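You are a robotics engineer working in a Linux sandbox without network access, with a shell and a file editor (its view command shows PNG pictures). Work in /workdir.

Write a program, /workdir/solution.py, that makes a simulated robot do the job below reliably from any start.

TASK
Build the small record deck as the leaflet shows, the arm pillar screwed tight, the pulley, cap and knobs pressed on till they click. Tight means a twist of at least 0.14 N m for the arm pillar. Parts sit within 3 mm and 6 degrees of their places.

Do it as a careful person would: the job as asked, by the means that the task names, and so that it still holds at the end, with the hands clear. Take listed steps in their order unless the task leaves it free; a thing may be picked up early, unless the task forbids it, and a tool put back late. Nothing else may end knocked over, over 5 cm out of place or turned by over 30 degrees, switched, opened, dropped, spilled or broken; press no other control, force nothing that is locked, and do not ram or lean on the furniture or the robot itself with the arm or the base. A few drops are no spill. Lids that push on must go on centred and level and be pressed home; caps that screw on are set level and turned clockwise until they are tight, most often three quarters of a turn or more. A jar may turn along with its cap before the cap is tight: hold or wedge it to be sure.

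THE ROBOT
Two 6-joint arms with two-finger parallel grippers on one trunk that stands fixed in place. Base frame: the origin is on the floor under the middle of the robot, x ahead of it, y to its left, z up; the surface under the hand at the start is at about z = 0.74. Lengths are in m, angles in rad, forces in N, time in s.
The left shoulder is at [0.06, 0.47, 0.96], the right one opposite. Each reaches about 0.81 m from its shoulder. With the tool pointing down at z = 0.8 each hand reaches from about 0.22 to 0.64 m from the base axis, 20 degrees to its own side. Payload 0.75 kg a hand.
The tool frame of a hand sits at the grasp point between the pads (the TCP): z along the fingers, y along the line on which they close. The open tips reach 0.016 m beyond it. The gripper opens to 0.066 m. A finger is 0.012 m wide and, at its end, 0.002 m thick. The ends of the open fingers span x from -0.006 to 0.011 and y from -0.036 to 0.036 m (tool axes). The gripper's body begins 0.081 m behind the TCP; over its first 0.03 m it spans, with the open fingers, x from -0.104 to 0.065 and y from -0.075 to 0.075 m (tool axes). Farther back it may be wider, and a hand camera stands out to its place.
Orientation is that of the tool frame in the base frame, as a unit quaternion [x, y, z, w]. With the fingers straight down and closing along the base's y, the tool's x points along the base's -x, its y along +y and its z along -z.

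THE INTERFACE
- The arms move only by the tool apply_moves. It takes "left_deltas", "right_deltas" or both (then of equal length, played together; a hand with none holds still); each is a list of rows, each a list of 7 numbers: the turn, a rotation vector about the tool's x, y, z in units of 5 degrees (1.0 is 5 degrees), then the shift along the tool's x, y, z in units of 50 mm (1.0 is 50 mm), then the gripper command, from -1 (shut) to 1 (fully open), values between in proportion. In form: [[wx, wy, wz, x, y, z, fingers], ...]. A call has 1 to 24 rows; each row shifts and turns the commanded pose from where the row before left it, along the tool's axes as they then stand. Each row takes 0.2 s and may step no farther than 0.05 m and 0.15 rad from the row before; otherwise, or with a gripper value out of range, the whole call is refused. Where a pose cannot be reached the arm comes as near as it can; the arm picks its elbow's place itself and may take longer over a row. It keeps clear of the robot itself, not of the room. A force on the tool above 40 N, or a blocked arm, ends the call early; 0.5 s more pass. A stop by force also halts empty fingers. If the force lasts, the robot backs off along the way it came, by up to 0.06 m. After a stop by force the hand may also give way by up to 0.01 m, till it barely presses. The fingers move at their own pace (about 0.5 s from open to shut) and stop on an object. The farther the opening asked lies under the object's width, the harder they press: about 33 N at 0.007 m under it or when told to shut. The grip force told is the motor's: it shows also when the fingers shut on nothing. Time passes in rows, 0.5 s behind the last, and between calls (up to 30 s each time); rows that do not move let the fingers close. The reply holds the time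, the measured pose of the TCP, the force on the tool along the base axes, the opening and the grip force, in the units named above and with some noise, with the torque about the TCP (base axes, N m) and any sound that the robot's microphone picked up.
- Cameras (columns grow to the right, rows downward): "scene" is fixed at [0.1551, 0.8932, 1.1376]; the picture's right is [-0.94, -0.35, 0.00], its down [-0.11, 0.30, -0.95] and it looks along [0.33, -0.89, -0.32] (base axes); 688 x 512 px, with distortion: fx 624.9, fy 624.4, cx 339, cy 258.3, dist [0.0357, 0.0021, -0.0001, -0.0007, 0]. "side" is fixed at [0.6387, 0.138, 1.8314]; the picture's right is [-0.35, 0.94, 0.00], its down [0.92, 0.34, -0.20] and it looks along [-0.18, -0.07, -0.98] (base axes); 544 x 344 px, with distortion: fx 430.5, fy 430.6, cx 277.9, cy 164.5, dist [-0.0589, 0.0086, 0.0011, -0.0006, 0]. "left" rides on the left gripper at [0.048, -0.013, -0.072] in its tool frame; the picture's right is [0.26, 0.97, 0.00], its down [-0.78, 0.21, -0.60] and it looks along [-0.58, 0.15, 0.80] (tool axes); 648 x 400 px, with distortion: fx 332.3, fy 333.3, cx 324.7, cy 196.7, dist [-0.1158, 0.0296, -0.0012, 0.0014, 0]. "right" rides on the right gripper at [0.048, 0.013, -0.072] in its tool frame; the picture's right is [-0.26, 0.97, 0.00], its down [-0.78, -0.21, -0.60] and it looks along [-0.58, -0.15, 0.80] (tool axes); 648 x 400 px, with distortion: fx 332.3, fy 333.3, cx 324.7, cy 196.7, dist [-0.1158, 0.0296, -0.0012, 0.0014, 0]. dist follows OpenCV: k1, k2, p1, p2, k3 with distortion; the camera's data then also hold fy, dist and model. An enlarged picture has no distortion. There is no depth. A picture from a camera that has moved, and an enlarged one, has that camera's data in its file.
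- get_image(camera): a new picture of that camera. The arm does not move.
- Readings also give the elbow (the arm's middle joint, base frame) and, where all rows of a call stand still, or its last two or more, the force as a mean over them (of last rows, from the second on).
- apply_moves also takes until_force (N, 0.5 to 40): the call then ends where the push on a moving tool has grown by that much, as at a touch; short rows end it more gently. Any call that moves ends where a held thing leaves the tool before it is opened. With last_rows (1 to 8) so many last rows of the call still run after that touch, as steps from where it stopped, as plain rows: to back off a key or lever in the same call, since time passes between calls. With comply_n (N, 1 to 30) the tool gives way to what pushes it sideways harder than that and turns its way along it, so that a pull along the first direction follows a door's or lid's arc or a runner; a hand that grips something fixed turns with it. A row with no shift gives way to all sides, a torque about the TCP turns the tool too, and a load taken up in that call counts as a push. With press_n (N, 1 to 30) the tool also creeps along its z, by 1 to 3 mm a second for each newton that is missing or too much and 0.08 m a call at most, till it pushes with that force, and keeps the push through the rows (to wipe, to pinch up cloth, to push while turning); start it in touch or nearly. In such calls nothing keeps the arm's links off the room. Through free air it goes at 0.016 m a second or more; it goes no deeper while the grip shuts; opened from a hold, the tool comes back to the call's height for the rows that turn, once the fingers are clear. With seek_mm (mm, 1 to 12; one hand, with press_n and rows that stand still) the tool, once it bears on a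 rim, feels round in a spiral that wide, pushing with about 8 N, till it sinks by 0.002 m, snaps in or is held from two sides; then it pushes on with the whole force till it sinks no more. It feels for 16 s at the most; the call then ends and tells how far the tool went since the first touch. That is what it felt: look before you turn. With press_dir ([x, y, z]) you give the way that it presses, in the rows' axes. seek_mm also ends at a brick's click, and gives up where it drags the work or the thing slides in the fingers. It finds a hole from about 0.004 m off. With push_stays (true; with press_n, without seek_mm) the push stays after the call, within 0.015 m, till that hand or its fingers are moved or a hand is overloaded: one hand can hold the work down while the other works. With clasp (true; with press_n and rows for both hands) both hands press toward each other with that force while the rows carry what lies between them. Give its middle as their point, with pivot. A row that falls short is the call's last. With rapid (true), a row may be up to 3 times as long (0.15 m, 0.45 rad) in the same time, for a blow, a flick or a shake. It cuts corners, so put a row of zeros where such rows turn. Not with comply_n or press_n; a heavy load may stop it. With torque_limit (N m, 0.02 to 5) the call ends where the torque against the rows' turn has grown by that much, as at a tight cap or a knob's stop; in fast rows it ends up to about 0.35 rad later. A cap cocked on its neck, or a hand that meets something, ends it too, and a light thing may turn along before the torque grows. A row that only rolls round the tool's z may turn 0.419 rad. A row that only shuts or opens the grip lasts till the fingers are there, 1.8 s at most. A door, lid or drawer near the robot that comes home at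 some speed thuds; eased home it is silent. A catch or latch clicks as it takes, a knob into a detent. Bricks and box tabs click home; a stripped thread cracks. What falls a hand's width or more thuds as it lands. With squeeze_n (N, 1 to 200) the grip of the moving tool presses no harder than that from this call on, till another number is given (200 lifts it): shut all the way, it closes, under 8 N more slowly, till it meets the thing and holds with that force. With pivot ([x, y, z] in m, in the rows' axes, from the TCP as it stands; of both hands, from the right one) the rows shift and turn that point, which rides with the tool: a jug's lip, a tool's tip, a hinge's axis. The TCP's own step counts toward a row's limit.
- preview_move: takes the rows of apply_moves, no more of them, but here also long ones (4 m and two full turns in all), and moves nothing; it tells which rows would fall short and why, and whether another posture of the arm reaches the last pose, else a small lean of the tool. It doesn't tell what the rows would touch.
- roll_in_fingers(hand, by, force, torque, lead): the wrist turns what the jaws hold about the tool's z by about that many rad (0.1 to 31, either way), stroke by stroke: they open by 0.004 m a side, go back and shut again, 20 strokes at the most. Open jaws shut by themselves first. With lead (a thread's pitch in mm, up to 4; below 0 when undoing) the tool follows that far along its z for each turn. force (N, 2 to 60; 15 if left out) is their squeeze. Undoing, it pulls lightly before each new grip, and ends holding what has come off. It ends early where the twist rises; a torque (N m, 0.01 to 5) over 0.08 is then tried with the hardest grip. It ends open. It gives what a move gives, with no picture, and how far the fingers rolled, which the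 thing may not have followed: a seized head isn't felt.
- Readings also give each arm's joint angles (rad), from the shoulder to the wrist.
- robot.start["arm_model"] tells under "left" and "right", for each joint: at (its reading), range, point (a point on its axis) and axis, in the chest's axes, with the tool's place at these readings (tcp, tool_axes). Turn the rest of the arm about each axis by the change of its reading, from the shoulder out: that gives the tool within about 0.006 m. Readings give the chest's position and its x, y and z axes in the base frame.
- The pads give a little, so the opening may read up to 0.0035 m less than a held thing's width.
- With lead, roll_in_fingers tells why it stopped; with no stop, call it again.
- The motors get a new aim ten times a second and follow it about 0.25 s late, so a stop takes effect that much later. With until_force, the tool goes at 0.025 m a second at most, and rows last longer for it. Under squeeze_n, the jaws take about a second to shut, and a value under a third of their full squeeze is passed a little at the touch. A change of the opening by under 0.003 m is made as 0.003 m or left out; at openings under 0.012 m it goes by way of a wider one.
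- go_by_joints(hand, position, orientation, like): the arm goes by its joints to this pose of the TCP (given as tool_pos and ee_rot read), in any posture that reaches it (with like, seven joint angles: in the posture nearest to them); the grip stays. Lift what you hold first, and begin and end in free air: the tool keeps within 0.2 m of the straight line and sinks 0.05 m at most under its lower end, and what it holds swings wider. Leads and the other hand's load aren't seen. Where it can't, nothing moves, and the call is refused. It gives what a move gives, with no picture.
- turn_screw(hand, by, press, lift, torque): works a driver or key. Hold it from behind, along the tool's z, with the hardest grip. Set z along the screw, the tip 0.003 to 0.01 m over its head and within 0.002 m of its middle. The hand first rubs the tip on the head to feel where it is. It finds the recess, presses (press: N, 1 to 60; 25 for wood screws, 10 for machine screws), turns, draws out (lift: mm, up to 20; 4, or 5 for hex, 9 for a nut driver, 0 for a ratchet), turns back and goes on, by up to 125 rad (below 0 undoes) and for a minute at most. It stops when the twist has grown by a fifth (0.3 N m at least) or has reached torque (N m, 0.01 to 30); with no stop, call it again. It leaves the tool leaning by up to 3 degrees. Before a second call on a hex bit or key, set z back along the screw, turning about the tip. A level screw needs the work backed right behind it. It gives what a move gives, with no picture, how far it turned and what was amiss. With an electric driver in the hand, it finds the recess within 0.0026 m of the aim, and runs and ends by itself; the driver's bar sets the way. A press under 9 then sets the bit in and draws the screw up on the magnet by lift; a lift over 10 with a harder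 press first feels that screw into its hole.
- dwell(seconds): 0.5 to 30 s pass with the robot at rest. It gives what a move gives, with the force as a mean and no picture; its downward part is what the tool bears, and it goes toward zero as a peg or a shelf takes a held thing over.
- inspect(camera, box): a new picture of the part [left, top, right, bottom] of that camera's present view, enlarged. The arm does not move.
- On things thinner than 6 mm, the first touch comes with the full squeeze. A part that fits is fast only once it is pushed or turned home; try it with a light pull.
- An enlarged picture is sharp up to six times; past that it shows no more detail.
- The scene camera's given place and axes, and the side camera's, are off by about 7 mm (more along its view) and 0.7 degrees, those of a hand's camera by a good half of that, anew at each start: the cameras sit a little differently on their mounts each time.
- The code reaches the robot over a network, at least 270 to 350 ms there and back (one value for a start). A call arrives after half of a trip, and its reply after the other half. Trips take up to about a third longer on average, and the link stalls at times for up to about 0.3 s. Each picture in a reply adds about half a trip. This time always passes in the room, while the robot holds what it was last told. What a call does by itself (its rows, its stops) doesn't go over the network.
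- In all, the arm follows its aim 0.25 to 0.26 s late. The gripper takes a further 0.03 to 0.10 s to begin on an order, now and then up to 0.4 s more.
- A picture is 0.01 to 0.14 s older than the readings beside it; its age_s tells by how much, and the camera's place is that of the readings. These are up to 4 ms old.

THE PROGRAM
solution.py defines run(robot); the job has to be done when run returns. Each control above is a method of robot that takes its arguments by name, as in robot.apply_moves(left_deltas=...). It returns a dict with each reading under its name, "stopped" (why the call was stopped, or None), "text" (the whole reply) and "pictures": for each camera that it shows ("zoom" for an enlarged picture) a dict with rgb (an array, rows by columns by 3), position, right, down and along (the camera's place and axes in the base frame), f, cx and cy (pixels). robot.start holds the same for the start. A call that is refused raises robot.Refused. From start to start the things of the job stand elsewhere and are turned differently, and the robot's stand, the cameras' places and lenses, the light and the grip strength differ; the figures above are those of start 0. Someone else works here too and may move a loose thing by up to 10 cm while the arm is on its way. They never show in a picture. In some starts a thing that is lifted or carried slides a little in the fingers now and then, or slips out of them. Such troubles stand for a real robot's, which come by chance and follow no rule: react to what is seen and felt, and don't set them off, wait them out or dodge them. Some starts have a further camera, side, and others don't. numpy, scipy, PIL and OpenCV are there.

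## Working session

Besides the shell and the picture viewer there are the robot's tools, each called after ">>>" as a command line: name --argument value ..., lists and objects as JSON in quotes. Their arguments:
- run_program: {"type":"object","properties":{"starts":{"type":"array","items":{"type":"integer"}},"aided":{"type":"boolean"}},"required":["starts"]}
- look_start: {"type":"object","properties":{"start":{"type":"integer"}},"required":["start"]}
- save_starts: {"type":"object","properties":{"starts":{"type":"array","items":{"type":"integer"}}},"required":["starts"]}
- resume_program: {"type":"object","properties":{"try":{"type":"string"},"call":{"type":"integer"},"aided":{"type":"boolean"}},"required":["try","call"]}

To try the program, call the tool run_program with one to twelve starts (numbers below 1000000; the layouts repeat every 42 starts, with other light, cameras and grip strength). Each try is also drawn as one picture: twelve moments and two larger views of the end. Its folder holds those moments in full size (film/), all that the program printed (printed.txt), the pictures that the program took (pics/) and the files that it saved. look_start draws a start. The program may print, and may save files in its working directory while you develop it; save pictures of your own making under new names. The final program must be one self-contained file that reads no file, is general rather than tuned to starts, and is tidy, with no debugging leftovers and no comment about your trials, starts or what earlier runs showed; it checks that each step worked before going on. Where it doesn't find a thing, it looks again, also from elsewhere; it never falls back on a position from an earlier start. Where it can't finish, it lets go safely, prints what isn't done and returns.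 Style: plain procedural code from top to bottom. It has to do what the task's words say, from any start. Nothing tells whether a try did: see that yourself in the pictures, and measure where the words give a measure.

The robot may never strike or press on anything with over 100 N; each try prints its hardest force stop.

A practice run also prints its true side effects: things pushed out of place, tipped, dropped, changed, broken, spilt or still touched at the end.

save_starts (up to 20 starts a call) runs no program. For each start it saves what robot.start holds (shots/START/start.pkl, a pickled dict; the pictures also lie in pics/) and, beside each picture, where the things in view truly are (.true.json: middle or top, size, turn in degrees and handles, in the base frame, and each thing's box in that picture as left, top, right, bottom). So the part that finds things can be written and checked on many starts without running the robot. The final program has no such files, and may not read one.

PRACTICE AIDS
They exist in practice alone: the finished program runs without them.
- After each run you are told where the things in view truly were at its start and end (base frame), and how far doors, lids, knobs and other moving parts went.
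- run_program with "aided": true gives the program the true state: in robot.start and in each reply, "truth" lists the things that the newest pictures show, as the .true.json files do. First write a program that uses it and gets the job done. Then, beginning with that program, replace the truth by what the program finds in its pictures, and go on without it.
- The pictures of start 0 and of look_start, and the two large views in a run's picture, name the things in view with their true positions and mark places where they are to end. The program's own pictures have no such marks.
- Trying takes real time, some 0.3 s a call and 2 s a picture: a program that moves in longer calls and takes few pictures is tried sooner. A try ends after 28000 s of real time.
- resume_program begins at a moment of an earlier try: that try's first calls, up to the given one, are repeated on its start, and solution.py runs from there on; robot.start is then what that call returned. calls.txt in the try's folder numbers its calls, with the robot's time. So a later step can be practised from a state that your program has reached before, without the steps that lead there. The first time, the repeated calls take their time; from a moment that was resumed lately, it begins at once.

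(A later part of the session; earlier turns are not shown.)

>>> run_program --starts '[42,53,54,56,57,58,59,60]'

```text
start 42: the program ran to its end; ended at 1775 s after 890 calls; force stops 0; side effects: none; picture: runs/037_start42/film.png
truly, at the start (base frame, m): deck plinth middle [0.487, -0.008, 0.776], turned -160.0 degrees; idler wheel middle [0.307, 0.376, 0.754], turned -104.0 degrees; platter spindle middle [0.359, 0.247, 0.785], turned 160.0 degrees; deck platter middle [0.522, 0.313, 0.767], turned 60.0 degrees; record weight middle [0.622, -0.233, 0.758], turned 126.0 degrees; arm rest middle [0.434, -0.321, 0.776], turned -89.0 degrees; tone arm middle [0.515, -0.18, 0.77], turned -89.0 degrees; counterweight middle [0.407, -0.214, 0.762], turned -156.0 degrees; headshell middle [0.602, -0.306, 0.76], turned -69.0 degrees; motor pulley middle [0.361, 0.178, 0.757], turned 28.0 degrees; arm pillar middle [0.509, -0.295, 0.763], turned -171.0 degrees; pivot cap middle [0.557, -0.268, 0.757], turned 42.0 degrees; deck knob middle [0.346, -0.359, 0.758], turned -60.0 degrees; deck knob middle [0.326, -0.315, 0.758], turned 117.0 degrees; record deck parts board middle [0.475, 0.015, 0.756], turned -89.0 degrees
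truly, at the end (base frame, m): deck plinth middle [0.486, -0.007, 0.776], turned -161.0 degrees; idler wheel middle [0.564, -0.032, 0.795], turned -11.0 degrees; platter spindle middle [0.512, -0.007, 0.799], turned 97.0 degrees; deck platter middle [0.512, -0.007, 0.807], turned 58.0 degrees; record weight middle [0.513, -0.007, 0.832], turned 153.0 degrees; arm rest middle [0.38, -0.023, 0.798], turned 19.0 degrees; tone arm middle [0.392, -0.058, 0.818], turned -160.0 degrees; counterweight middle [0.413, -0.117, 0.818], turned -160.0 degrees; headshell middle [0.365, 0.015, 0.814], turned -160.0 degrees; motor pulley middle [0.564, -0.003, 0.795], turned -54.0 degrees; arm pillar middle [0.404, -0.093, 0.811], turned 157.0 degrees; pivot cap middle [0.404, -0.093, 0.833], turned 71.0 degrees; deck knob middle [0.407, 0.05, 0.796], turned 52.0 degrees; deck knob middle [0.572, 0.102, 0.796], turned 87.0 degrees
The record deck is built.

start 53: the program ran to its end; ended at 2017 s after 1026 calls; force stops 0; side effects: none; picture: runs/037_start53/film.png
truly, at the start (base frame, m): deck plinth middle [0.561, -0.019, 0.776], turned -173.0 degrees; idler wheel middle [0.36, 0.252, 0.754], turned -116.0 degrees; platter spindle middle [0.368, 0.338, 0.785], turned -60.0 degrees; deck platter middle [0.577, 0.343, 0.767], turned 157.0 degrees; record weight middle [0.482, -0.247, 0.758], turned -60.0 degrees; arm rest middle [0.48, -0.325, 0.776], turned -90.0 degrees; tone arm middle [0.563, -0.185, 0.77], turned -90.0 degrees; counterweight middle [0.433, -0.2, 0.762], turned -88.0 degrees; headshell middle [0.554, -0.3, 0.76], turned -42.0 degrees; motor pulley middle [0.576, 0.165, 0.757], turned 4.0 degrees; arm pillar middle [0.668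, -0.259, 0.763], turned 53.0 degrees; pivot cap middle [0.386, -0.292, 0.757], turned 26.0 degrees; deck knob middle [0.673, -0.37, 0.758], turned -14.0 degrees; deck knob middle [0.635, -0.331, 0.758], turned 76.0 degrees; record deck parts board middle [0.525, 0.01, 0.756], turned -90.0 degrees
truly, at the end (base frame, m): deck plinth middle [0.561, -0.02, 0.776], turned -172.0 degrees; idler wheel middle [0.633, -0.059, 0.795], turned 94.0 degrees; platter spindle middle [0.586, -0.025, 0.799], turned 87.0 degrees; deck platter middle [0.586, -0.025, 0.807], turned 175.0 degrees; record weight middle [0.587, -0.025, 0.832], turned -2.0 degrees; arm rest middle [0.454, -0.015, 0.798], turned -171.0 degrees; tone arm middle [0.459, -0.052, 0.818], turned -172.0 degrees; counterweight middle [0.468, -0.114, 0.818], turned 8.0 degrees; headshell middle [0.447, 0.025, 0.814], turned -172.0 degrees; motor pulley middle [0.638, -0.032, 0.795], turned 43.0 degrees; arm pillar middle [0.464, -0.089, 0.811], turned -149.0 degrees; pivot cap middle [0.464, -0.089, 0.833], turned 18.0 degrees; deck knob middle [0.494, 0.051, 0.796], turned 37.0 degrees; deck knob middle [0.666, 0.07, 0.796], turned 95.0 degrees
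The record deck is built.

start 54: the program ran to its end; ended at 2121 s after 1061 calls; force stops 0; side effects: none; picture: runs/037_start54/film.png
truly, at the start (base frame, m): deck plinth middle [0.482, 0.057, 0.776], turned 113.0 degrees; idler wheel middle [0.376, 0.368, 0.756], turned 158.0 degrees; platter spindle middle [0.326, 0.43, 0.785], turned 34.0 degrees; deck platter middle [0.515, 0.325, 0.767], turned -90.0 degrees; record weight middle [0.578, -0.254, 0.758], turned -177.0 degrees; arm rest middle [0.43, -0.275, 0.776], turned -90.0 degrees; tone arm middle [0.513, -0.135, 0.77], turned -90.0 degrees; counterweight middle [0.634, -0.256, 0.762], turned -150.0 degrees; headshell middle [0.36, -0.241, 0.76], turned -146.0 degrees; motor pulley middle [0.308, 0.031, 0.747], turned -167.0 degrees; arm pillar middle [0.535, -0.182, 0.763], turned 100.0 degrees; pivot cap middle [0.382, -0.176, 0.757], turned -76.0 degrees; deck knob middle [0.347, -0.3, 0.758], turned -49.0 degrees; deck knob middle [0.316, -0.189, 0.758], turned -174.0 degrees; record deck parts board middle [0.475, 0.06, 0.756], turned -90.0 degrees
truly, at the end (base frame, m): deck plinth middle [0.483, 0.056, 0.776], turned 113.0 degrees; idler wheel middle [0.464, -0.024, 0.795], turned -154.0 degrees; platter spindle middle [0.486, 0.029, 0.799], turned 75.0 degrees; deck platter middle [0.486, 0.029, 0.807], turned -115.0 degrees; record weight middle [0.486, 0.029, 0.832], turned -142.0 degrees; arm rest middle [0.461, 0.16, 0.798], turned -68.0 degrees; tone arm middle [0.426, 0.145, 0.818], turned 112.0 degrees; counterweight middle [0.369, 0.122, 0.818], turned 112.0 degrees; headshell middle [0.499, 0.174, 0.814], turned 111.0 degrees; arm pillar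 middle [0.392, 0.131, 0.811], turned -149.0 degrees; pivot cap middle [0.392, 0.131, 0.833], turned 1.0 degrees; deck knob middle [0.535, 0.138, 0.796], turned -15.0 degrees; deck knob middle [0.598, -0.023, 0.796], turned -35.0 degrees
The record deck is built.

start 56: the program ran to its end; ended at 1895 s after 980 calls; force stops 0; side effects: none; picture: runs/037_start56/film.png
truly, at the start (base frame, m): deck plinth middle [0.515, 0.01, 0.776], turned -90.0 degrees; idler wheel middle [0.408, 0.29, 0.756], turned -94.0 degrees; platter spindle middle [0.405, 0.431, 0.775], turned -26.0 degrees; deck platter middle [0.584, 0.308, 0.767], turned -166.0 degrees; record weight middle [0.632, -0.311, 0.758], turned 25.0 degrees; arm rest middle [0.48, -0.325, 0.776], turned -90.0 degrees; tone arm middle [0.563, -0.185, 0.77], turned -90.0 degrees; counterweight middle [0.442, -0.334, 0.762], turned 123.0 degrees; headshell middle [0.377, -0.31, 0.76], turned -73.0 degrees; motor pulley middle [0.357, -0.056, 0.747], turned -75.0 degrees; arm pillar middle [0.419, -0.202, 0.763], turned -112.0 degrees; pivot cap middle [0.369, -0.255, 0.757], turned 167.0 degrees; deck knob middle [0.486, -0.371, 0.758], turned -162.0 degrees; deck knob middle [0.491, -0.291, 0.758], turned -92.0 degrees; record deck parts board middle [0.525, 0.01, 0.756], turned -90.0 degrees
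truly, at the end (base frame, m): deck plinth middle [0.509, 0.006, 0.776], turned -93.0 degrees; idler wheel middle [0.561, 0.069, 0.795], turned -57.0 degrees; platter spindle middle [0.519, 0.03, 0.799], turned -10.0 degrees; deck platter middle [0.519, 0.03, 0.807], turned 151.0 degrees; record weight middle [0.519, 0.031, 0.832], turned 92.0 degrees; arm rest middle [0.484, -0.098, 0.798], turned -92.0 degrees; tone arm middle [0.522, -0.1, 0.818], turned -92.0 degrees; counterweight middle [0.584, -0.103, 0.818], turned 88.0 degrees; headshell middle [0.444, -0.097, 0.814], turned -92.0 degrees; arm pillar middle [0.559, -0.102, 0.811], turned -125.0 degrees; pivot cap middle [0.559, -0.102, 0.833], turned 113.0 degrees; deck knob middle [0.441, 0.127, 0.796], turned -171.0 degrees; deck knob middle [0.427, -0.046, 0.796], turned -74.0 degrees
arm pillar: the plinth is not where it was
The record deck is built.

start 57: the program ran to its end; ended at 1629 s after 849 calls; force stops 0; side effects: none; picture: runs/037_start57/film.png
truly, at the start (base frame, m): deck plinth middle [0.465, -0.04, 0.776], turned -90.0 degrees; idler wheel middle [0.536, 0.383, 0.746], turned -60.0 degrees; platter spindle middle [0.307, 0.296, 0.775], turned -128.0 degrees; deck platter middle [0.515, 0.225, 0.767], turned -90.0 degrees; record weight middle [0.634, -0.347, 0.758], turned 1.0 degrees; arm rest middle [0.43, -0.375, 0.776], turned -90.0 degrees; tone arm middle [0.513, -0.235, 0.77], turned -90.0 degrees; counterweight middle [0.435, -0.288, 0.762], turned 51.0 degrees; headshell middle [0.624, -0.253, 0.76], turned 53.0 degrees; motor pulley middle [0.306, -0.197, 0.747], turned -88.0 degrees; arm pillar middle [0.39, -0.372, 0.763], turned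 178.0 degrees; pivot cap middle [0.383, -0.313, 0.757], turned -155.0 degrees; deck knob middle [0.304, -0.034, 0.752], turned 33.0 degrees; deck knob middle [0.338, -0.32, 0.758], turned 127.0 degrees; record deck parts board middle [0.475, -0.04, 0.756], turned -90.0 degrees
truly, at the end (base frame, m): deck plinth middle [0.464, -0.041, 0.776], turned -91.0 degrees; idler wheel middle [0.513, 0.025, 0.795], turned -41.0 degrees; platter spindle middle [0.472, -0.016, 0.799], turned 146.0 degrees; deck platter middle [0.472, -0.016, 0.807], turned -112.0 degrees; record weight middle [0.472, -0.016, 0.832], turned 0.0 degrees; arm rest middle [0.442, -0.146, 0.798], turned -91.0 degrees; tone arm middle [0.48, -0.147, 0.818], turned -90.0 degrees; counterweight middle [0.542, -0.147, 0.818], turned 90.0 degrees; headshell middle [0.402, -0.147, 0.814], turned -90.0 degrees; motor pulley middle [0.486, 0.034, 0.795], turned 99.0 degrees; arm pillar middle [0.517, -0.147, 0.811], turned -101.0 degrees; pivot cap middle [0.517, -0.147, 0.833], turned -150.0 degrees; deck knob middle [0.39, 0.077, 0.796], turned -26.0 degrees; deck knob middle [0.383, -0.096, 0.796], turned 146.0 degrees
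record weight: the arm was stopped
The record deck is built.

start 58: the program ran to its end; ended at 1882 s after 934 calls; force stops 0; side effects: none; picture: runs/037_start58/film.png
truly, at the start (base frame, m): deck plinth middle [0.465, 0.06, 0.776], turned -90.0 degrees; idler wheel middle [0.311, 0.44, 0.755], turned 164.0 degrees; platter spindle middle [0.397, 0.436, 0.785], turned -9.0 degrees; deck platter middle [0.515, 0.325, 0.767], turned -90.0 degrees; record weight middle [0.57, -0.275, 0.758], turned -90.0 degrees; arm rest middle [0.43, -0.275, 0.776], turned -90.0 degrees; tone arm middle [0.513, -0.135, 0.77], turned -90.0 degrees; counterweight middle [0.464, -0.276, 0.762], turned -48.0 degrees; headshell middle [0.409, -0.205, 0.76], turned 64.0 degrees; motor pulley middle [0.615, 0.192, 0.757], turned 21.0 degrees; arm pillar middle [0.626, -0.251, 0.763], turned -52.0 degrees; pivot cap middle [0.504, -0.274, 0.757], turned 60.0 degrees; deck knob middle [0.376, -0.292, 0.758], turned -90.0 degrees; deck knob middle [0.327, -0.254, 0.758], turned 91.0 degrees; record deck parts board middle [0.475, 0.06, 0.756], turned -90.0 degrees
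truly, at the end (base frame, m): deck plinth middle [0.466, 0.06, 0.776], turned -90.0 degrees; idler wheel middle [0.515, 0.126, 0.795], turned 15.0 degrees; platter spindle middle [0.474, 0.085, 0.799], turned -38.0 degrees; deck platter middle [0.474, 0.085, 0.807], turned -109.0 degrees; record weight middle [0.474, 0.085, 0.832], turned -20.0 degrees; arm rest middle [0.446, -0.045, 0.798], turned -91.0 degrees; tone arm middle [0.484, -0.044, 0.818], turned -91.0 degrees; counterweight middle [0.546, -0.045, 0.818], turned -91.0 degrees; headshell middle [0.406, -0.043, 0.814], turned -91.0 degrees; motor pulley middle [0.488, 0.136, 0.795], turned 0.0 degrees; arm pillar middle [0.521, -0.045, 0.811], turned -111.0 degrees; pivot cap middle [0.521, -0.045, 0.833], turned 109.0 degrees; deck knob middle [0.386, 0.004, 0.796], turned -48.0 degrees; deck knob middle [0.391, 0.177, 0.796], turned 51.0 degrees
The record deck is built.

start 59: the program ran to its end; ended at 1437 s after 796 calls; force stops 0; side effects: none; picture: runs/037_start59/film.png
truly, at the start (base frame, m): deck plinth middle [0.465, 0.01, 0.776], turned -90.0 degrees; idler wheel middle [0.356, 0.235, 0.756], turned 169.0 degrees; platter spindle middle [0.357, 0.408, 0.775], turned 135.0 degrees; deck platter middle [0.505, 0.337, 0.767], turned 98.0 degrees; record weight middle [0.614, -0.267, 0.758], turned -31.0 degrees; arm rest middle [0.43, -0.325, 0.776], turned -90.0 degrees; tone arm middle [0.513, -0.185, 0.77], turned -90.0 degrees; counterweight middle [0.513, -0.32, 0.762], turned 40.0 degrees; headshell middle [0.316, -0.325, 0.76], turned -161.0 degrees; motor pulley middle [0.32, 0.016, 0.757], turned 56.0 degrees; arm pillar middle [0.397, -0.268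, 0.763], turned 64.0 degrees; pivot cap middle [0.456, -0.242, 0.757], turned 64.0 degrees; deck knob middle [0.318, -0.144, 0.758], turned 17.0 degrees; deck knob middle [0.316, -0.281, 0.758], turned -47.0 degrees; record deck parts board middle [0.475, 0.01, 0.756], turned -90.0 degrees
truly, at the end (base frame, m): deck plinth middle [0.457, 0.005, 0.776], turned -94.0 degrees; idler wheel middle [0.51, 0.067, 0.795], turned -145.0 degrees; platter spindle middle [0.467, 0.029, 0.799], turned 25.0 degrees; deck platter middle [0.467, 0.03, 0.807], turned 64.0 degrees; record weight middle [0.467, 0.03, 0.832], turned -5.0 degrees; arm rest middle [0.431, -0.098, 0.798], turned -94.0 degrees; tone arm middle [0.468, -0.1, 0.818], turned -94.0 degrees; counterweight middle [0.53, -0.105, 0.818], turned 86.0 degrees; headshell middle [0.39, -0.094, 0.814], turned -95.0 degrees; arm pillar middle [0.506, -0.103, 0.811], turned -112.0 degrees; pivot cap middle [0.506, -0.103, 0.834], turned 71.0 degrees; deck knob middle [0.39, 0.127, 0.796], turned 63.0 degrees; deck knob middle [0.374, -0.046, 0.796], turned -30.0 degrees
arm pillar: the plinth is not where it was
The record deck is built.

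start 60: the program ran to its end; ended at 1750 s after 881 calls; force stops 0; side effects: none; picture: runs/037_start60/film.png
truly, at the start (base frame, m): deck plinth middle [0.459, -0.023, 0.776], turned -89.0 degrees; idler wheel middle [0.333, 0.195, 0.756], turned 37.0 degrees; platter spindle middle [0.367, 0.358, 0.785], turned 140.0 degrees; deck platter middle [0.521, 0.333, 0.767], turned 18.0 degrees; record weight middle [0.533, -0.358, 0.758], turned 80.0 degrees; arm rest middle [0.429, -0.358, 0.776], turned -89.0 degrees; tone arm middle [0.51, -0.217, 0.77], turned -89.0 degrees; counterweight middle [0.537, -0.264, 0.762], turned -126.0 degrees; headshell middle [0.391, -0.311, 0.76], turned -178.0 degrees; motor pulley middle [0.375, 0.14, 0.757], turned 141.0 degrees; arm pillar middle [0.319, -0.335, 0.763], turned 42.0 degrees; pivot cap middle [0.619, -0.277, 0.757], turned 128.0 degrees; deck knob middle [0.32, -0.188, 0.758], turned 142.0 degrees; deck knob middle [0.372, -0.367, 0.758], turned -44.0 degrees; record deck parts board middle [0.469, -0.022, 0.756], turned -89.0 degrees
truly, at the end (base frame, m): deck plinth middle [0.457, -0.024, 0.776], turned -90.0 degrees; idler wheel middle [0.506, 0.042, 0.795], turned 15.0 degrees; platter spindle middle [0.466, 0.001, 0.799], turned 50.0 degrees; deck platter middle [0.465, 0.001, 0.807], turned -12.0 degrees; record weight middle [0.465, 0.001, 0.832], turned 139.0 degrees; arm rest middle [0.437, -0.13, 0.798], turned -90.0 degrees; tone arm middle [0.475, -0.13, 0.818], turned -89.0 degrees; counterweight middle [0.537, -0.129, 0.818], turned -89.0 degrees; headshell middle [0.397, -0.132, 0.814], turned -89.0 degrees; arm pillar middle [0.512, -0.129, 0.811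], turned -89.0 degrees; pivot cap middle [0.512, -0.129, 0.833], turned 151.0 degrees; deck knob middle [0.383, 0.093, 0.796], turned -148.0 degrees; deck knob middle [0.377, -0.08, 0.796], turned -4.0 degrees
The record deck is built.
```

```bash
cd /workdir; for d in runs/037_*; do echo "== $d"; grep -E "SETBACK|tried|heard|AGAIN|reach|  !" $d/log.txt | cut -c1-190 | grep -vE "heard: (snap|click)" ; done | head -230
```

```text
== runs/037_start42
 107  385 #26 tried pulley  [-0.2   0.18 -0.    7.83  0.02  0.2  -0.25]
 121  429 #38 tried pulley  [-1.04  0.93 -0.    2.65  1.62  1.65  0.27]
 140  478 #51 heard pulley  snap
 180  555 #86 tried idler  [-0.19  0.15  0.   -0.16  0.24  0.18 -0.35]
 233  660 #131 tried spindle  [-0.22  0.22 -0.   -0.07  0.58  0.21  0.43]
 274  769 #164 tried platter  [-0.16  0.18  0.   -0.16  1.98  1.7   0.54]
 311  864 #196 tried rest  [-0.2  -0.27  0.   13.35  0.13 -0.14 -0.21]
 325  904 #208 tried rest  [-0.82 -1.14  0.    0.06 -0.47  0.38 -0.26]
 387 1061 #250 tried pillar  [-0.27 -0.29 -0.    4.55 -0.99  0.87 -0.24]
 565 1704 #356 tried arm  [-0.2  -0.2   0.   -0.16 -0.11 -0.24 -0.08]
 598 1774 #386 heard cap  snap
 599 1780 #389 tried cap  [-0.21 -0.23 -0.    1.66 -0.29  0.5  -0.03]
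 640 1878 #429 tried headshell  [ 0.36  0.12 -0.13  1.67  0.68 -1.4  -0.07]
 678 1969 #463 tried counterweight  [-0.15 -0.05  0.1  21.48 -0.03  0.49  0.28]
 694 2015 #477 tried counterweight  [ 0.    0.    1.4  -0.88  0.51 -0.26  0.21]
 750 2135 #519 tried knob  [-0.25  0.17  0.    7.93  0.51  0.9  -0.02]
 762 2166 #529 tried knob  [-1.15  0.8   0.    1.33  0.04  0.42 -0.21]
 778 2198 #541 heard knob  snap
 814 2272 #572 tried knob  [-0.17 -0.25  0.    0.72 -2.08  1.51 -0.2 ]
 833 2322 #586 heard knob  snap
 875 2404 #625 tried weight  [-0.18 -0.19 -0.    0.37  0.01  0.24  0.14]
 881 2419 AGAIN headshell
 885 2428 AGAIN counterweight
== runs/037_start53
 133  481 #43 tried pulley  [-0.19 -0.12 -0.    0.54 -0.24  0.08  0.37]
 170  583 #73 heard pulley  snap
 232  761 #118 tried idler  [-0.22 -0.15  0.   10.59  0.26  0.22 -0.09]
 262  854 #148 tried idler  [-1.16 -0.79  0.    2.67 -1.4   1.85  0.12]
 300  949 #179 tried spindle  [-0.18  0.19  0.   21.49 -0.13 -0.48 -0.13]
 315 1002 #192 tried spindle  [-0.96  1.02  0.    0.59  1.09  1.01  0.1 ]
 355 1122 #220 tried platter  [-0.15  0.15 -0.   -0.08  0.35  0.22  0.3 ]
 395 1211 #253 tried rest  [-0.23 -0.23 -0.   -0.19  0.24 -0.24  0.07]
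 435 1302 #286 tried pillar  [-0.24 -0.23  0.    9.95 -1.06  0.83 -0.22]
 461 1353 #311 tried pillar  [-1.   -0.98  0.   10.45 -0.72  0.64  0.44]
 472 1380 #320 tried pillar  [ 1.    0.98 -0.   10.77 -0.51  0.56  0.04]
 484 1413 #330 tried pillar  [-1.35  0.38  0.   10.71 -0.88  0.78  0.15]
 497 1448 #341 tried pillar  [ 1.35 -0.38 -0.    4.74 -0.46  0.28  0.27]
 668 2015 #438 tried arm  [-0.2  -0.12 -0.    0.47 -1.93  1.1   0.22]
 700 2079 #468 tried cap  [-0.18 -0.17  0.    1.23 -0.03  0.52  0.01]
 716 2118 #482 heard cap  snap
 786 2266 #540 tried headshell  [-0.28 -0.04  0.28 -2.54 -0.66 -0.21 -0.36]
 830 2358 #581 tried counterweight  [-0.22 -0.03  0.11 -0.52 -1.11  1.67  0.08]
 888 2483 #623 tried knob  [-0.21  0.13  0.    0.81 -0.37 -0.17  0.04]
 904 2515 #636 heard knob  snap
 938 2583 #664 tried knob  [-0.18 -0.2  -0.    8.3   0.31 -0.06  0.23]
 954 2615 #678 tried knob  [-0.92 -1.05 -0.    1.56 -1.47  0.54  0.46]
 971 2650 #690 heard knob  snap
1011 2733 #725 tried weight  [-0.18 -0.15 -0.    0.23 -0.19  0.48 -0.07]
1017 2749 AGAIN headshell
1021 2758 AGAIN counterweight
== runs/037_start54
 186  639 #58 tried pulley  [-0.21 -0.21  0.    0.35 -0.84  0.98 -0.11]
 201  674 #70 heard pulley  snap
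 237  754 #101 tried idler  [-0.18  0.21  0.   10.73  0.57  0.06 -0.22]
 247  781 #109 tried idler  [-0.89  1.08  0.   10.74  0.1   0.1  -0.04]
 269  828 #130 tried idler  [ 0.89 -1.08 -0.   11.13  0.11  0.25  0.05]
 287  872 #145 tried idler  [ 0.49  1.31 -0.   -0.56  0.17 -0.11  0.06]
 332  967 #181 tried spindle  [-0.21  0.22 -0.   -0.2   1.77  1.6  -0.15]
 367 1046 #210 tried platter  [-0.17  0.18  0.   -0.41  0.96  1.1  -0.13]
 445 1238 #274 tried rest  [-0.31  0.25 -0.    0.36  0.69  1.22 -0.26]
 495 1353 #313 tried pillar  [-0.12 -0.25 -0.    4.39  0.2   0.18  0.01]
 688 1994 #419 tried arm  [-0.27  0.27  0.    0.22  0.43  0.29  0.31]
 725 2070 #453 tried cap  [-0.12 -0.2   0.    2.14 -0.91  0.72  0.12]
 741 2104 #465 heard cap  snap
 808 2254 #523 tried headshell  [ 0.11 -0.27 -0.08  5.22 -0.98 -1.05  0.24]
 871 2436 #574 tried counterweight  [-0.04  0.08  0.07 -0.87 -0.39 -0.44  0.26]
 905 2507 #602 tried knob  [-0.21 -0.14  0.   10.25 -0.2  -0.26 -0.35]
 920 2551 #615 tried knob  [-1.16 -0.79  0.    3.76 -1.55  1.27  0.44]
 939 2597 #629 heard knob  snap
 994 2719 #671 tried knob  [-0.27  0.19  0.    0.99  0.14  0.16 -0.02]
1008 2747 #681 heard knob  snap
1047 2829 #717 tried weight  [-0.16 -0.19 -0.    0.05 -1.09  0.99 -0.07]
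1054 2850 AGAIN headshell
1057 2854 AGAIN counterweight
== runs/037_start56
 111  448 #30 tried pulley  [-0.25  0.2   0.    6.82  0.38  1.   -0.3 ]
 127  493 #44 tried pulley  [-1.08  0.89  0.    0.47  0.67  0.86 -0.68]
 145  528 #59 heard pulley  snap
 178  597 #89 tried idler  [-0.23  0.18  0.   -0.63  0.13  0.49 -0.11]
 297  978 #157 tried spindle  [-0.24  0.22  0.   20.45  0.61  0.45 -0.05]
 331 1062 #189 tried spindle  [-1.03  0.95  0.   13.96  2.94  2.87 -0.58]
 369 1152 #221 tried platter  [-0.2   0.17 -0.   -1.01  1.43  2.24 -1.2 ]
 402 1224 #249 tried rest  [-0.23 -0.21 -0.   12.3  -0.78  0.45 -0.28]
 422 1280 #269 tried rest  [-1.03 -0.94 -0.    0.33 -1.79  1.97 -0.47]
 467 1377 #305 tried pillar  [-0.23 -0.14  0.    4.07 -0.82  0.37  0.08]
 473 1391 #307 SETBACK plinth  arm pillar: the plinth is not where it was
 694 2047 #435 tried arm  [-0.21 -0.15  0.   -0.   -0.2   0.05  0.04]
 727 2105 #464 tried cap  [-0.21 -0.16 -0.    0.93  0.02  0.2  -0.01]
 740 2129 #475 heard cap  snap
 775 2191 #511 tried headshell  [-0.02 -0.3   0.18 -1.65  0.45 -1.93  0.15]
 816 2267 #550 tried counterweight  [ 0.02  0.36 -0.18 -0.59  1.09 -1.47 -0.11]
 856 2363 #580 tried knob  [-0.12 -0.22 -0.    4.33 -0.46  0.92 -0.44]
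 874 2404 #593 heard knob  snap
 909 2466 #624 tried knob  [-0.19 -0.23 -0.    2.4  -0.87  0.51 -0.12]
 930 2506 #641 heard knob  snap
 965 2567 #672 tried weight  [-0.16 -0.17  0.   -0.06  0.25  0.31  0.34]
 972 2583 AGAIN headshell
 976 2591 AGAIN counterweight
== runs/037_start57
 132  446 #41 tried pulley  [-0.22  0.22 -0.    0.98  0.35  0.16 -0.13]
 147  475 #53 heard pulley  snap
 186  550 #88 tried idler  [-0.21  0.21  0.   -0.23 -0.07  0.09  0.2 ]
 230  637 #127 tried spindle  [-0.2   0.23 -0.   15.27 -0.61 -0.74 -0.03]
 267  727 #155 tried platter  [-0.16  0.18  0.   -0.1   0.96  0.65 -0.12]
 302  808 #185 tried rest  [-0.28 -0.25  0.   -0.09 -0.85  0.53 -0.23]
 339  885 #216 tried pillar  [-0.31 -0.18 -0.    4.47 -0.77 -0.09  0.13]
 506 1373 #308 tried arm  [-0.21 -0.15 -0.   -0.17 -0.11 -0.2  -0.45]
 554 1463 #344 tried cap  [-0.2  -0.14 -0.    1.34 -0.88  1.12  0.01]
 567 1493 #355 heard cap  snap
 604 1581 #391 tried headshell  [-0.   -0.3   0.15  0.17 -0.02 -0.64  0.06]
 642 1665 #427 tried counterweight  [ 0.    0.34 -0.22 -0.67  0.97 -1.42 -0.29]
 680 1743 #459 tried knob  [-0.2   0.22 -0.    1.3  -0.31 -0.31 -0.07]
 693 1768 #469 heard knob  snap
 737 1849 #509 tried knob  [-0.25 -0.29 -0.    1.55 -0.14 -0.12  0.04]
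 752 1876 #520 heard knob  snap
 774 1921   ! apply_moves stopped in row 6 (right hand): the held thing left the tool; the commanded pose is now the measured one stopped in row 6 (right hand): the held thing left the tool;
 774 1921 #536 SETBACK plinth  record weight: the arm was stopped
 836 2034 #577 tried weight  [-0.18 -0.22  0.   -0.41 -0.39  0.81 -0.43]
 842 2047 AGAIN headshell
 845 2051 AGAIN counterweight
== runs/037_start58
 107  415 #30 tried pulley  [-0.31  0.24  0.    0.17  0.35  0.2   0.14]
 120  445 #40 heard pulley  snap
 155  517 #71 tried idler  [-0.26  0.19 -0.   -0.53  0.31  0.74  0.09]
 186  579 #97 tried spindle  [-0.22  0.21  0.   21.71  0.49  0.65 -0.03]
 209  626 #121 tried spindle  [-1.01  0.97  0.   21.83  0.33 -0.01  0.42]
 222  664 #132 tried spindle  [ 1.01 -0.97 -0.    6.27  0.05  0.12  0.25]
 255  744 #159 tried platter  [-0.18  0.17  0.    0.05  0.19 -0.21  0.04]
 289  824 #188 tried rest  [-0.21 -0.22 -0.    0.51  0.46  0.09 -0.03]
 324  908 #217 tried pillar  [-0.23 -0.18 -0.    5.05 -0.84  0.75  0.55]
 544 1600 #350 tried arm  [-0.19 -0.16 -0.   -0.03  0.29 -0.21  0.18]
 577 1673 #378 heard cap  snap
 577 1673 #380 tried cap  [-0.19 -0.17 -0.    0.11 -0.02  0.08  0.12]
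 612 1752 #414 tried headshell  [-0.   -0.3   0.16 -1.67  0.06 -0.93 -0.49]
 663 1862 #457 tried counterweight  [-0.    0.36 -0.18 -1.    1.37 -1.    0.46]
 799 2210 #534 tried knob  [-0.07 -0.2  -0.    4.32 -0.93  0.87  0.57]
 815 2245 #545 heard knob  snap
 861 2364 #581 tried knob  [-0.17 -0.23  0.    2.51 -0.57  0.32 -0.09]
 879 2409 #593 heard knob  snap
 918 2483 #627 tried weight  [-0.13 -0.18  0.   -0.37 -0.83  0.57 -0.04]
 926 2502 AGAIN headshell
 930 2510 AGAIN counterweight
== runs/037_start59
 104  371 #26 tried pulley  [-0.24  0.22  0.    0.39  0.19  0.19  0.14]
 125  436 #44 heard pulley  snap
 159  501 #75 tried idler  [-0.22  0.19  0.    0.05  0.15 -0.1   0.11]
 195  567 #106 tried spindle  [-0.22  0.23 -0.    0.02  1.45  1.43 -0.09]
 235  648 #139 tried platter  [-0.17  0.19  0.    0.07  0.06 -0.21 -0.07]
 271  727 #170 tried rest  [-0.24 -0.25  0.   -0.25 -0.31  0.74  0.09]
 307  806 #199 tried pillar  [-0.26 -0.18 -0.    4.59 -0.63 -0.06 -0.13]
 446 1272 #272 SETBACK plinth  arm pillar: the plinth is not where it was
 505 1393 #316 tried arm  [-0.22 -0.17  0.   10.52 -0.29 -0.1   0.33]
 541 1460 #348 tried cap  [-0.22 -0.18 -0.    1.21 -0.21  0.12 -0.07]
 553 1485 #357 heard cap  snap
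 587 1562 #391 tried headshell  [-0.02 -0.22  0.19 -0.53  0.42 -0.27 -0.74]
 637 1673 #443 tried counterweight  [ 0.02  0.36 -0.18 -0.6   1.53 -1.28  0.27]
 672 1748 #472 tried knob  [-0.25  0.32 -0.    1.02  1.07  1.16  0.33]
 685 1774 #482 heard knob  snap
 717 1840 #510 tried knob  [-0.2  -0.27  0.    9.03 -1.23  0.91 -0.02]
 728 1870 #519 tried knob  [-0.82 -1.14  0.    1.73  0.15  0.14  0.02]
 744 1906 #531 heard knob  snap
 781 1974 #566 tried weight  [-0.15 -0.18 -0.   -0.31 -0.82  0.75 -0.1 ]
 788 1990 AGAIN headshell
 792 1998 AGAIN counterweight
== runs/037_start60
 104  409 #26 tried pulley  [-0.21  0.21  0.    0.26  0.76  0.21  0.27]
 117  443 #36 heard pulley  snap
 167  549 #72 tried idler  [-0.21  0.2   0.   -0.3   0.34  0.32 -0.09]
 203  619 #103 tried spindle  [-0.21  0.25 -0.   -0.29 -0.27 -0.11  0.29]
 243  713 #137 tried platter  [-0.17  0.2   0.   -0.17  1.98  1.75  0.56]
 284  804 #173 tried rest  [-0.28 -0.24 -0.    0.31 -0.17  0.48 -0.24]
 321  881 #204 tried pillar  [-0.28 -0.17  0.    5.44 -0.44  1.24  0.48]
 495 1423 #304 tried arm  [-0.23 -0.16  0.    0.93  0.06 -0.2  -0.23]
 528 1491 #333 tried cap  [-0.23 -0.17  0.    1.99 -0.37  0.6   0.08]
 547 1539 #350 heard cap  snap
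 589 1632 #392 tried headshell  [ 0.   -0.24  0.22 -1.46 -0.43  0.43 -0.23]
 721 1960 #472 tried counterweight  [-0.    0.34 -0.21 -0.94  1.44 -2.01  0.04]
 758 2034 #506 tried knob  [-0.15 -0.25  0.    0.96 -2.52  1.35  0.23]
 776 2071 #519 heard knob  snap
 813 2135 #552 tried knob  [-0.23 -0.27  0.    2.04 -0.11  0.1   0.14]
 829 2161 #565 heard knob  snap
 866 2227 #600 tried weight  [-0.17 -0.2  -0.    0.21 -1.59  1.74  0.14]
 873 2245 AGAIN headshell
 877 2254 AGAIN counterweight
```

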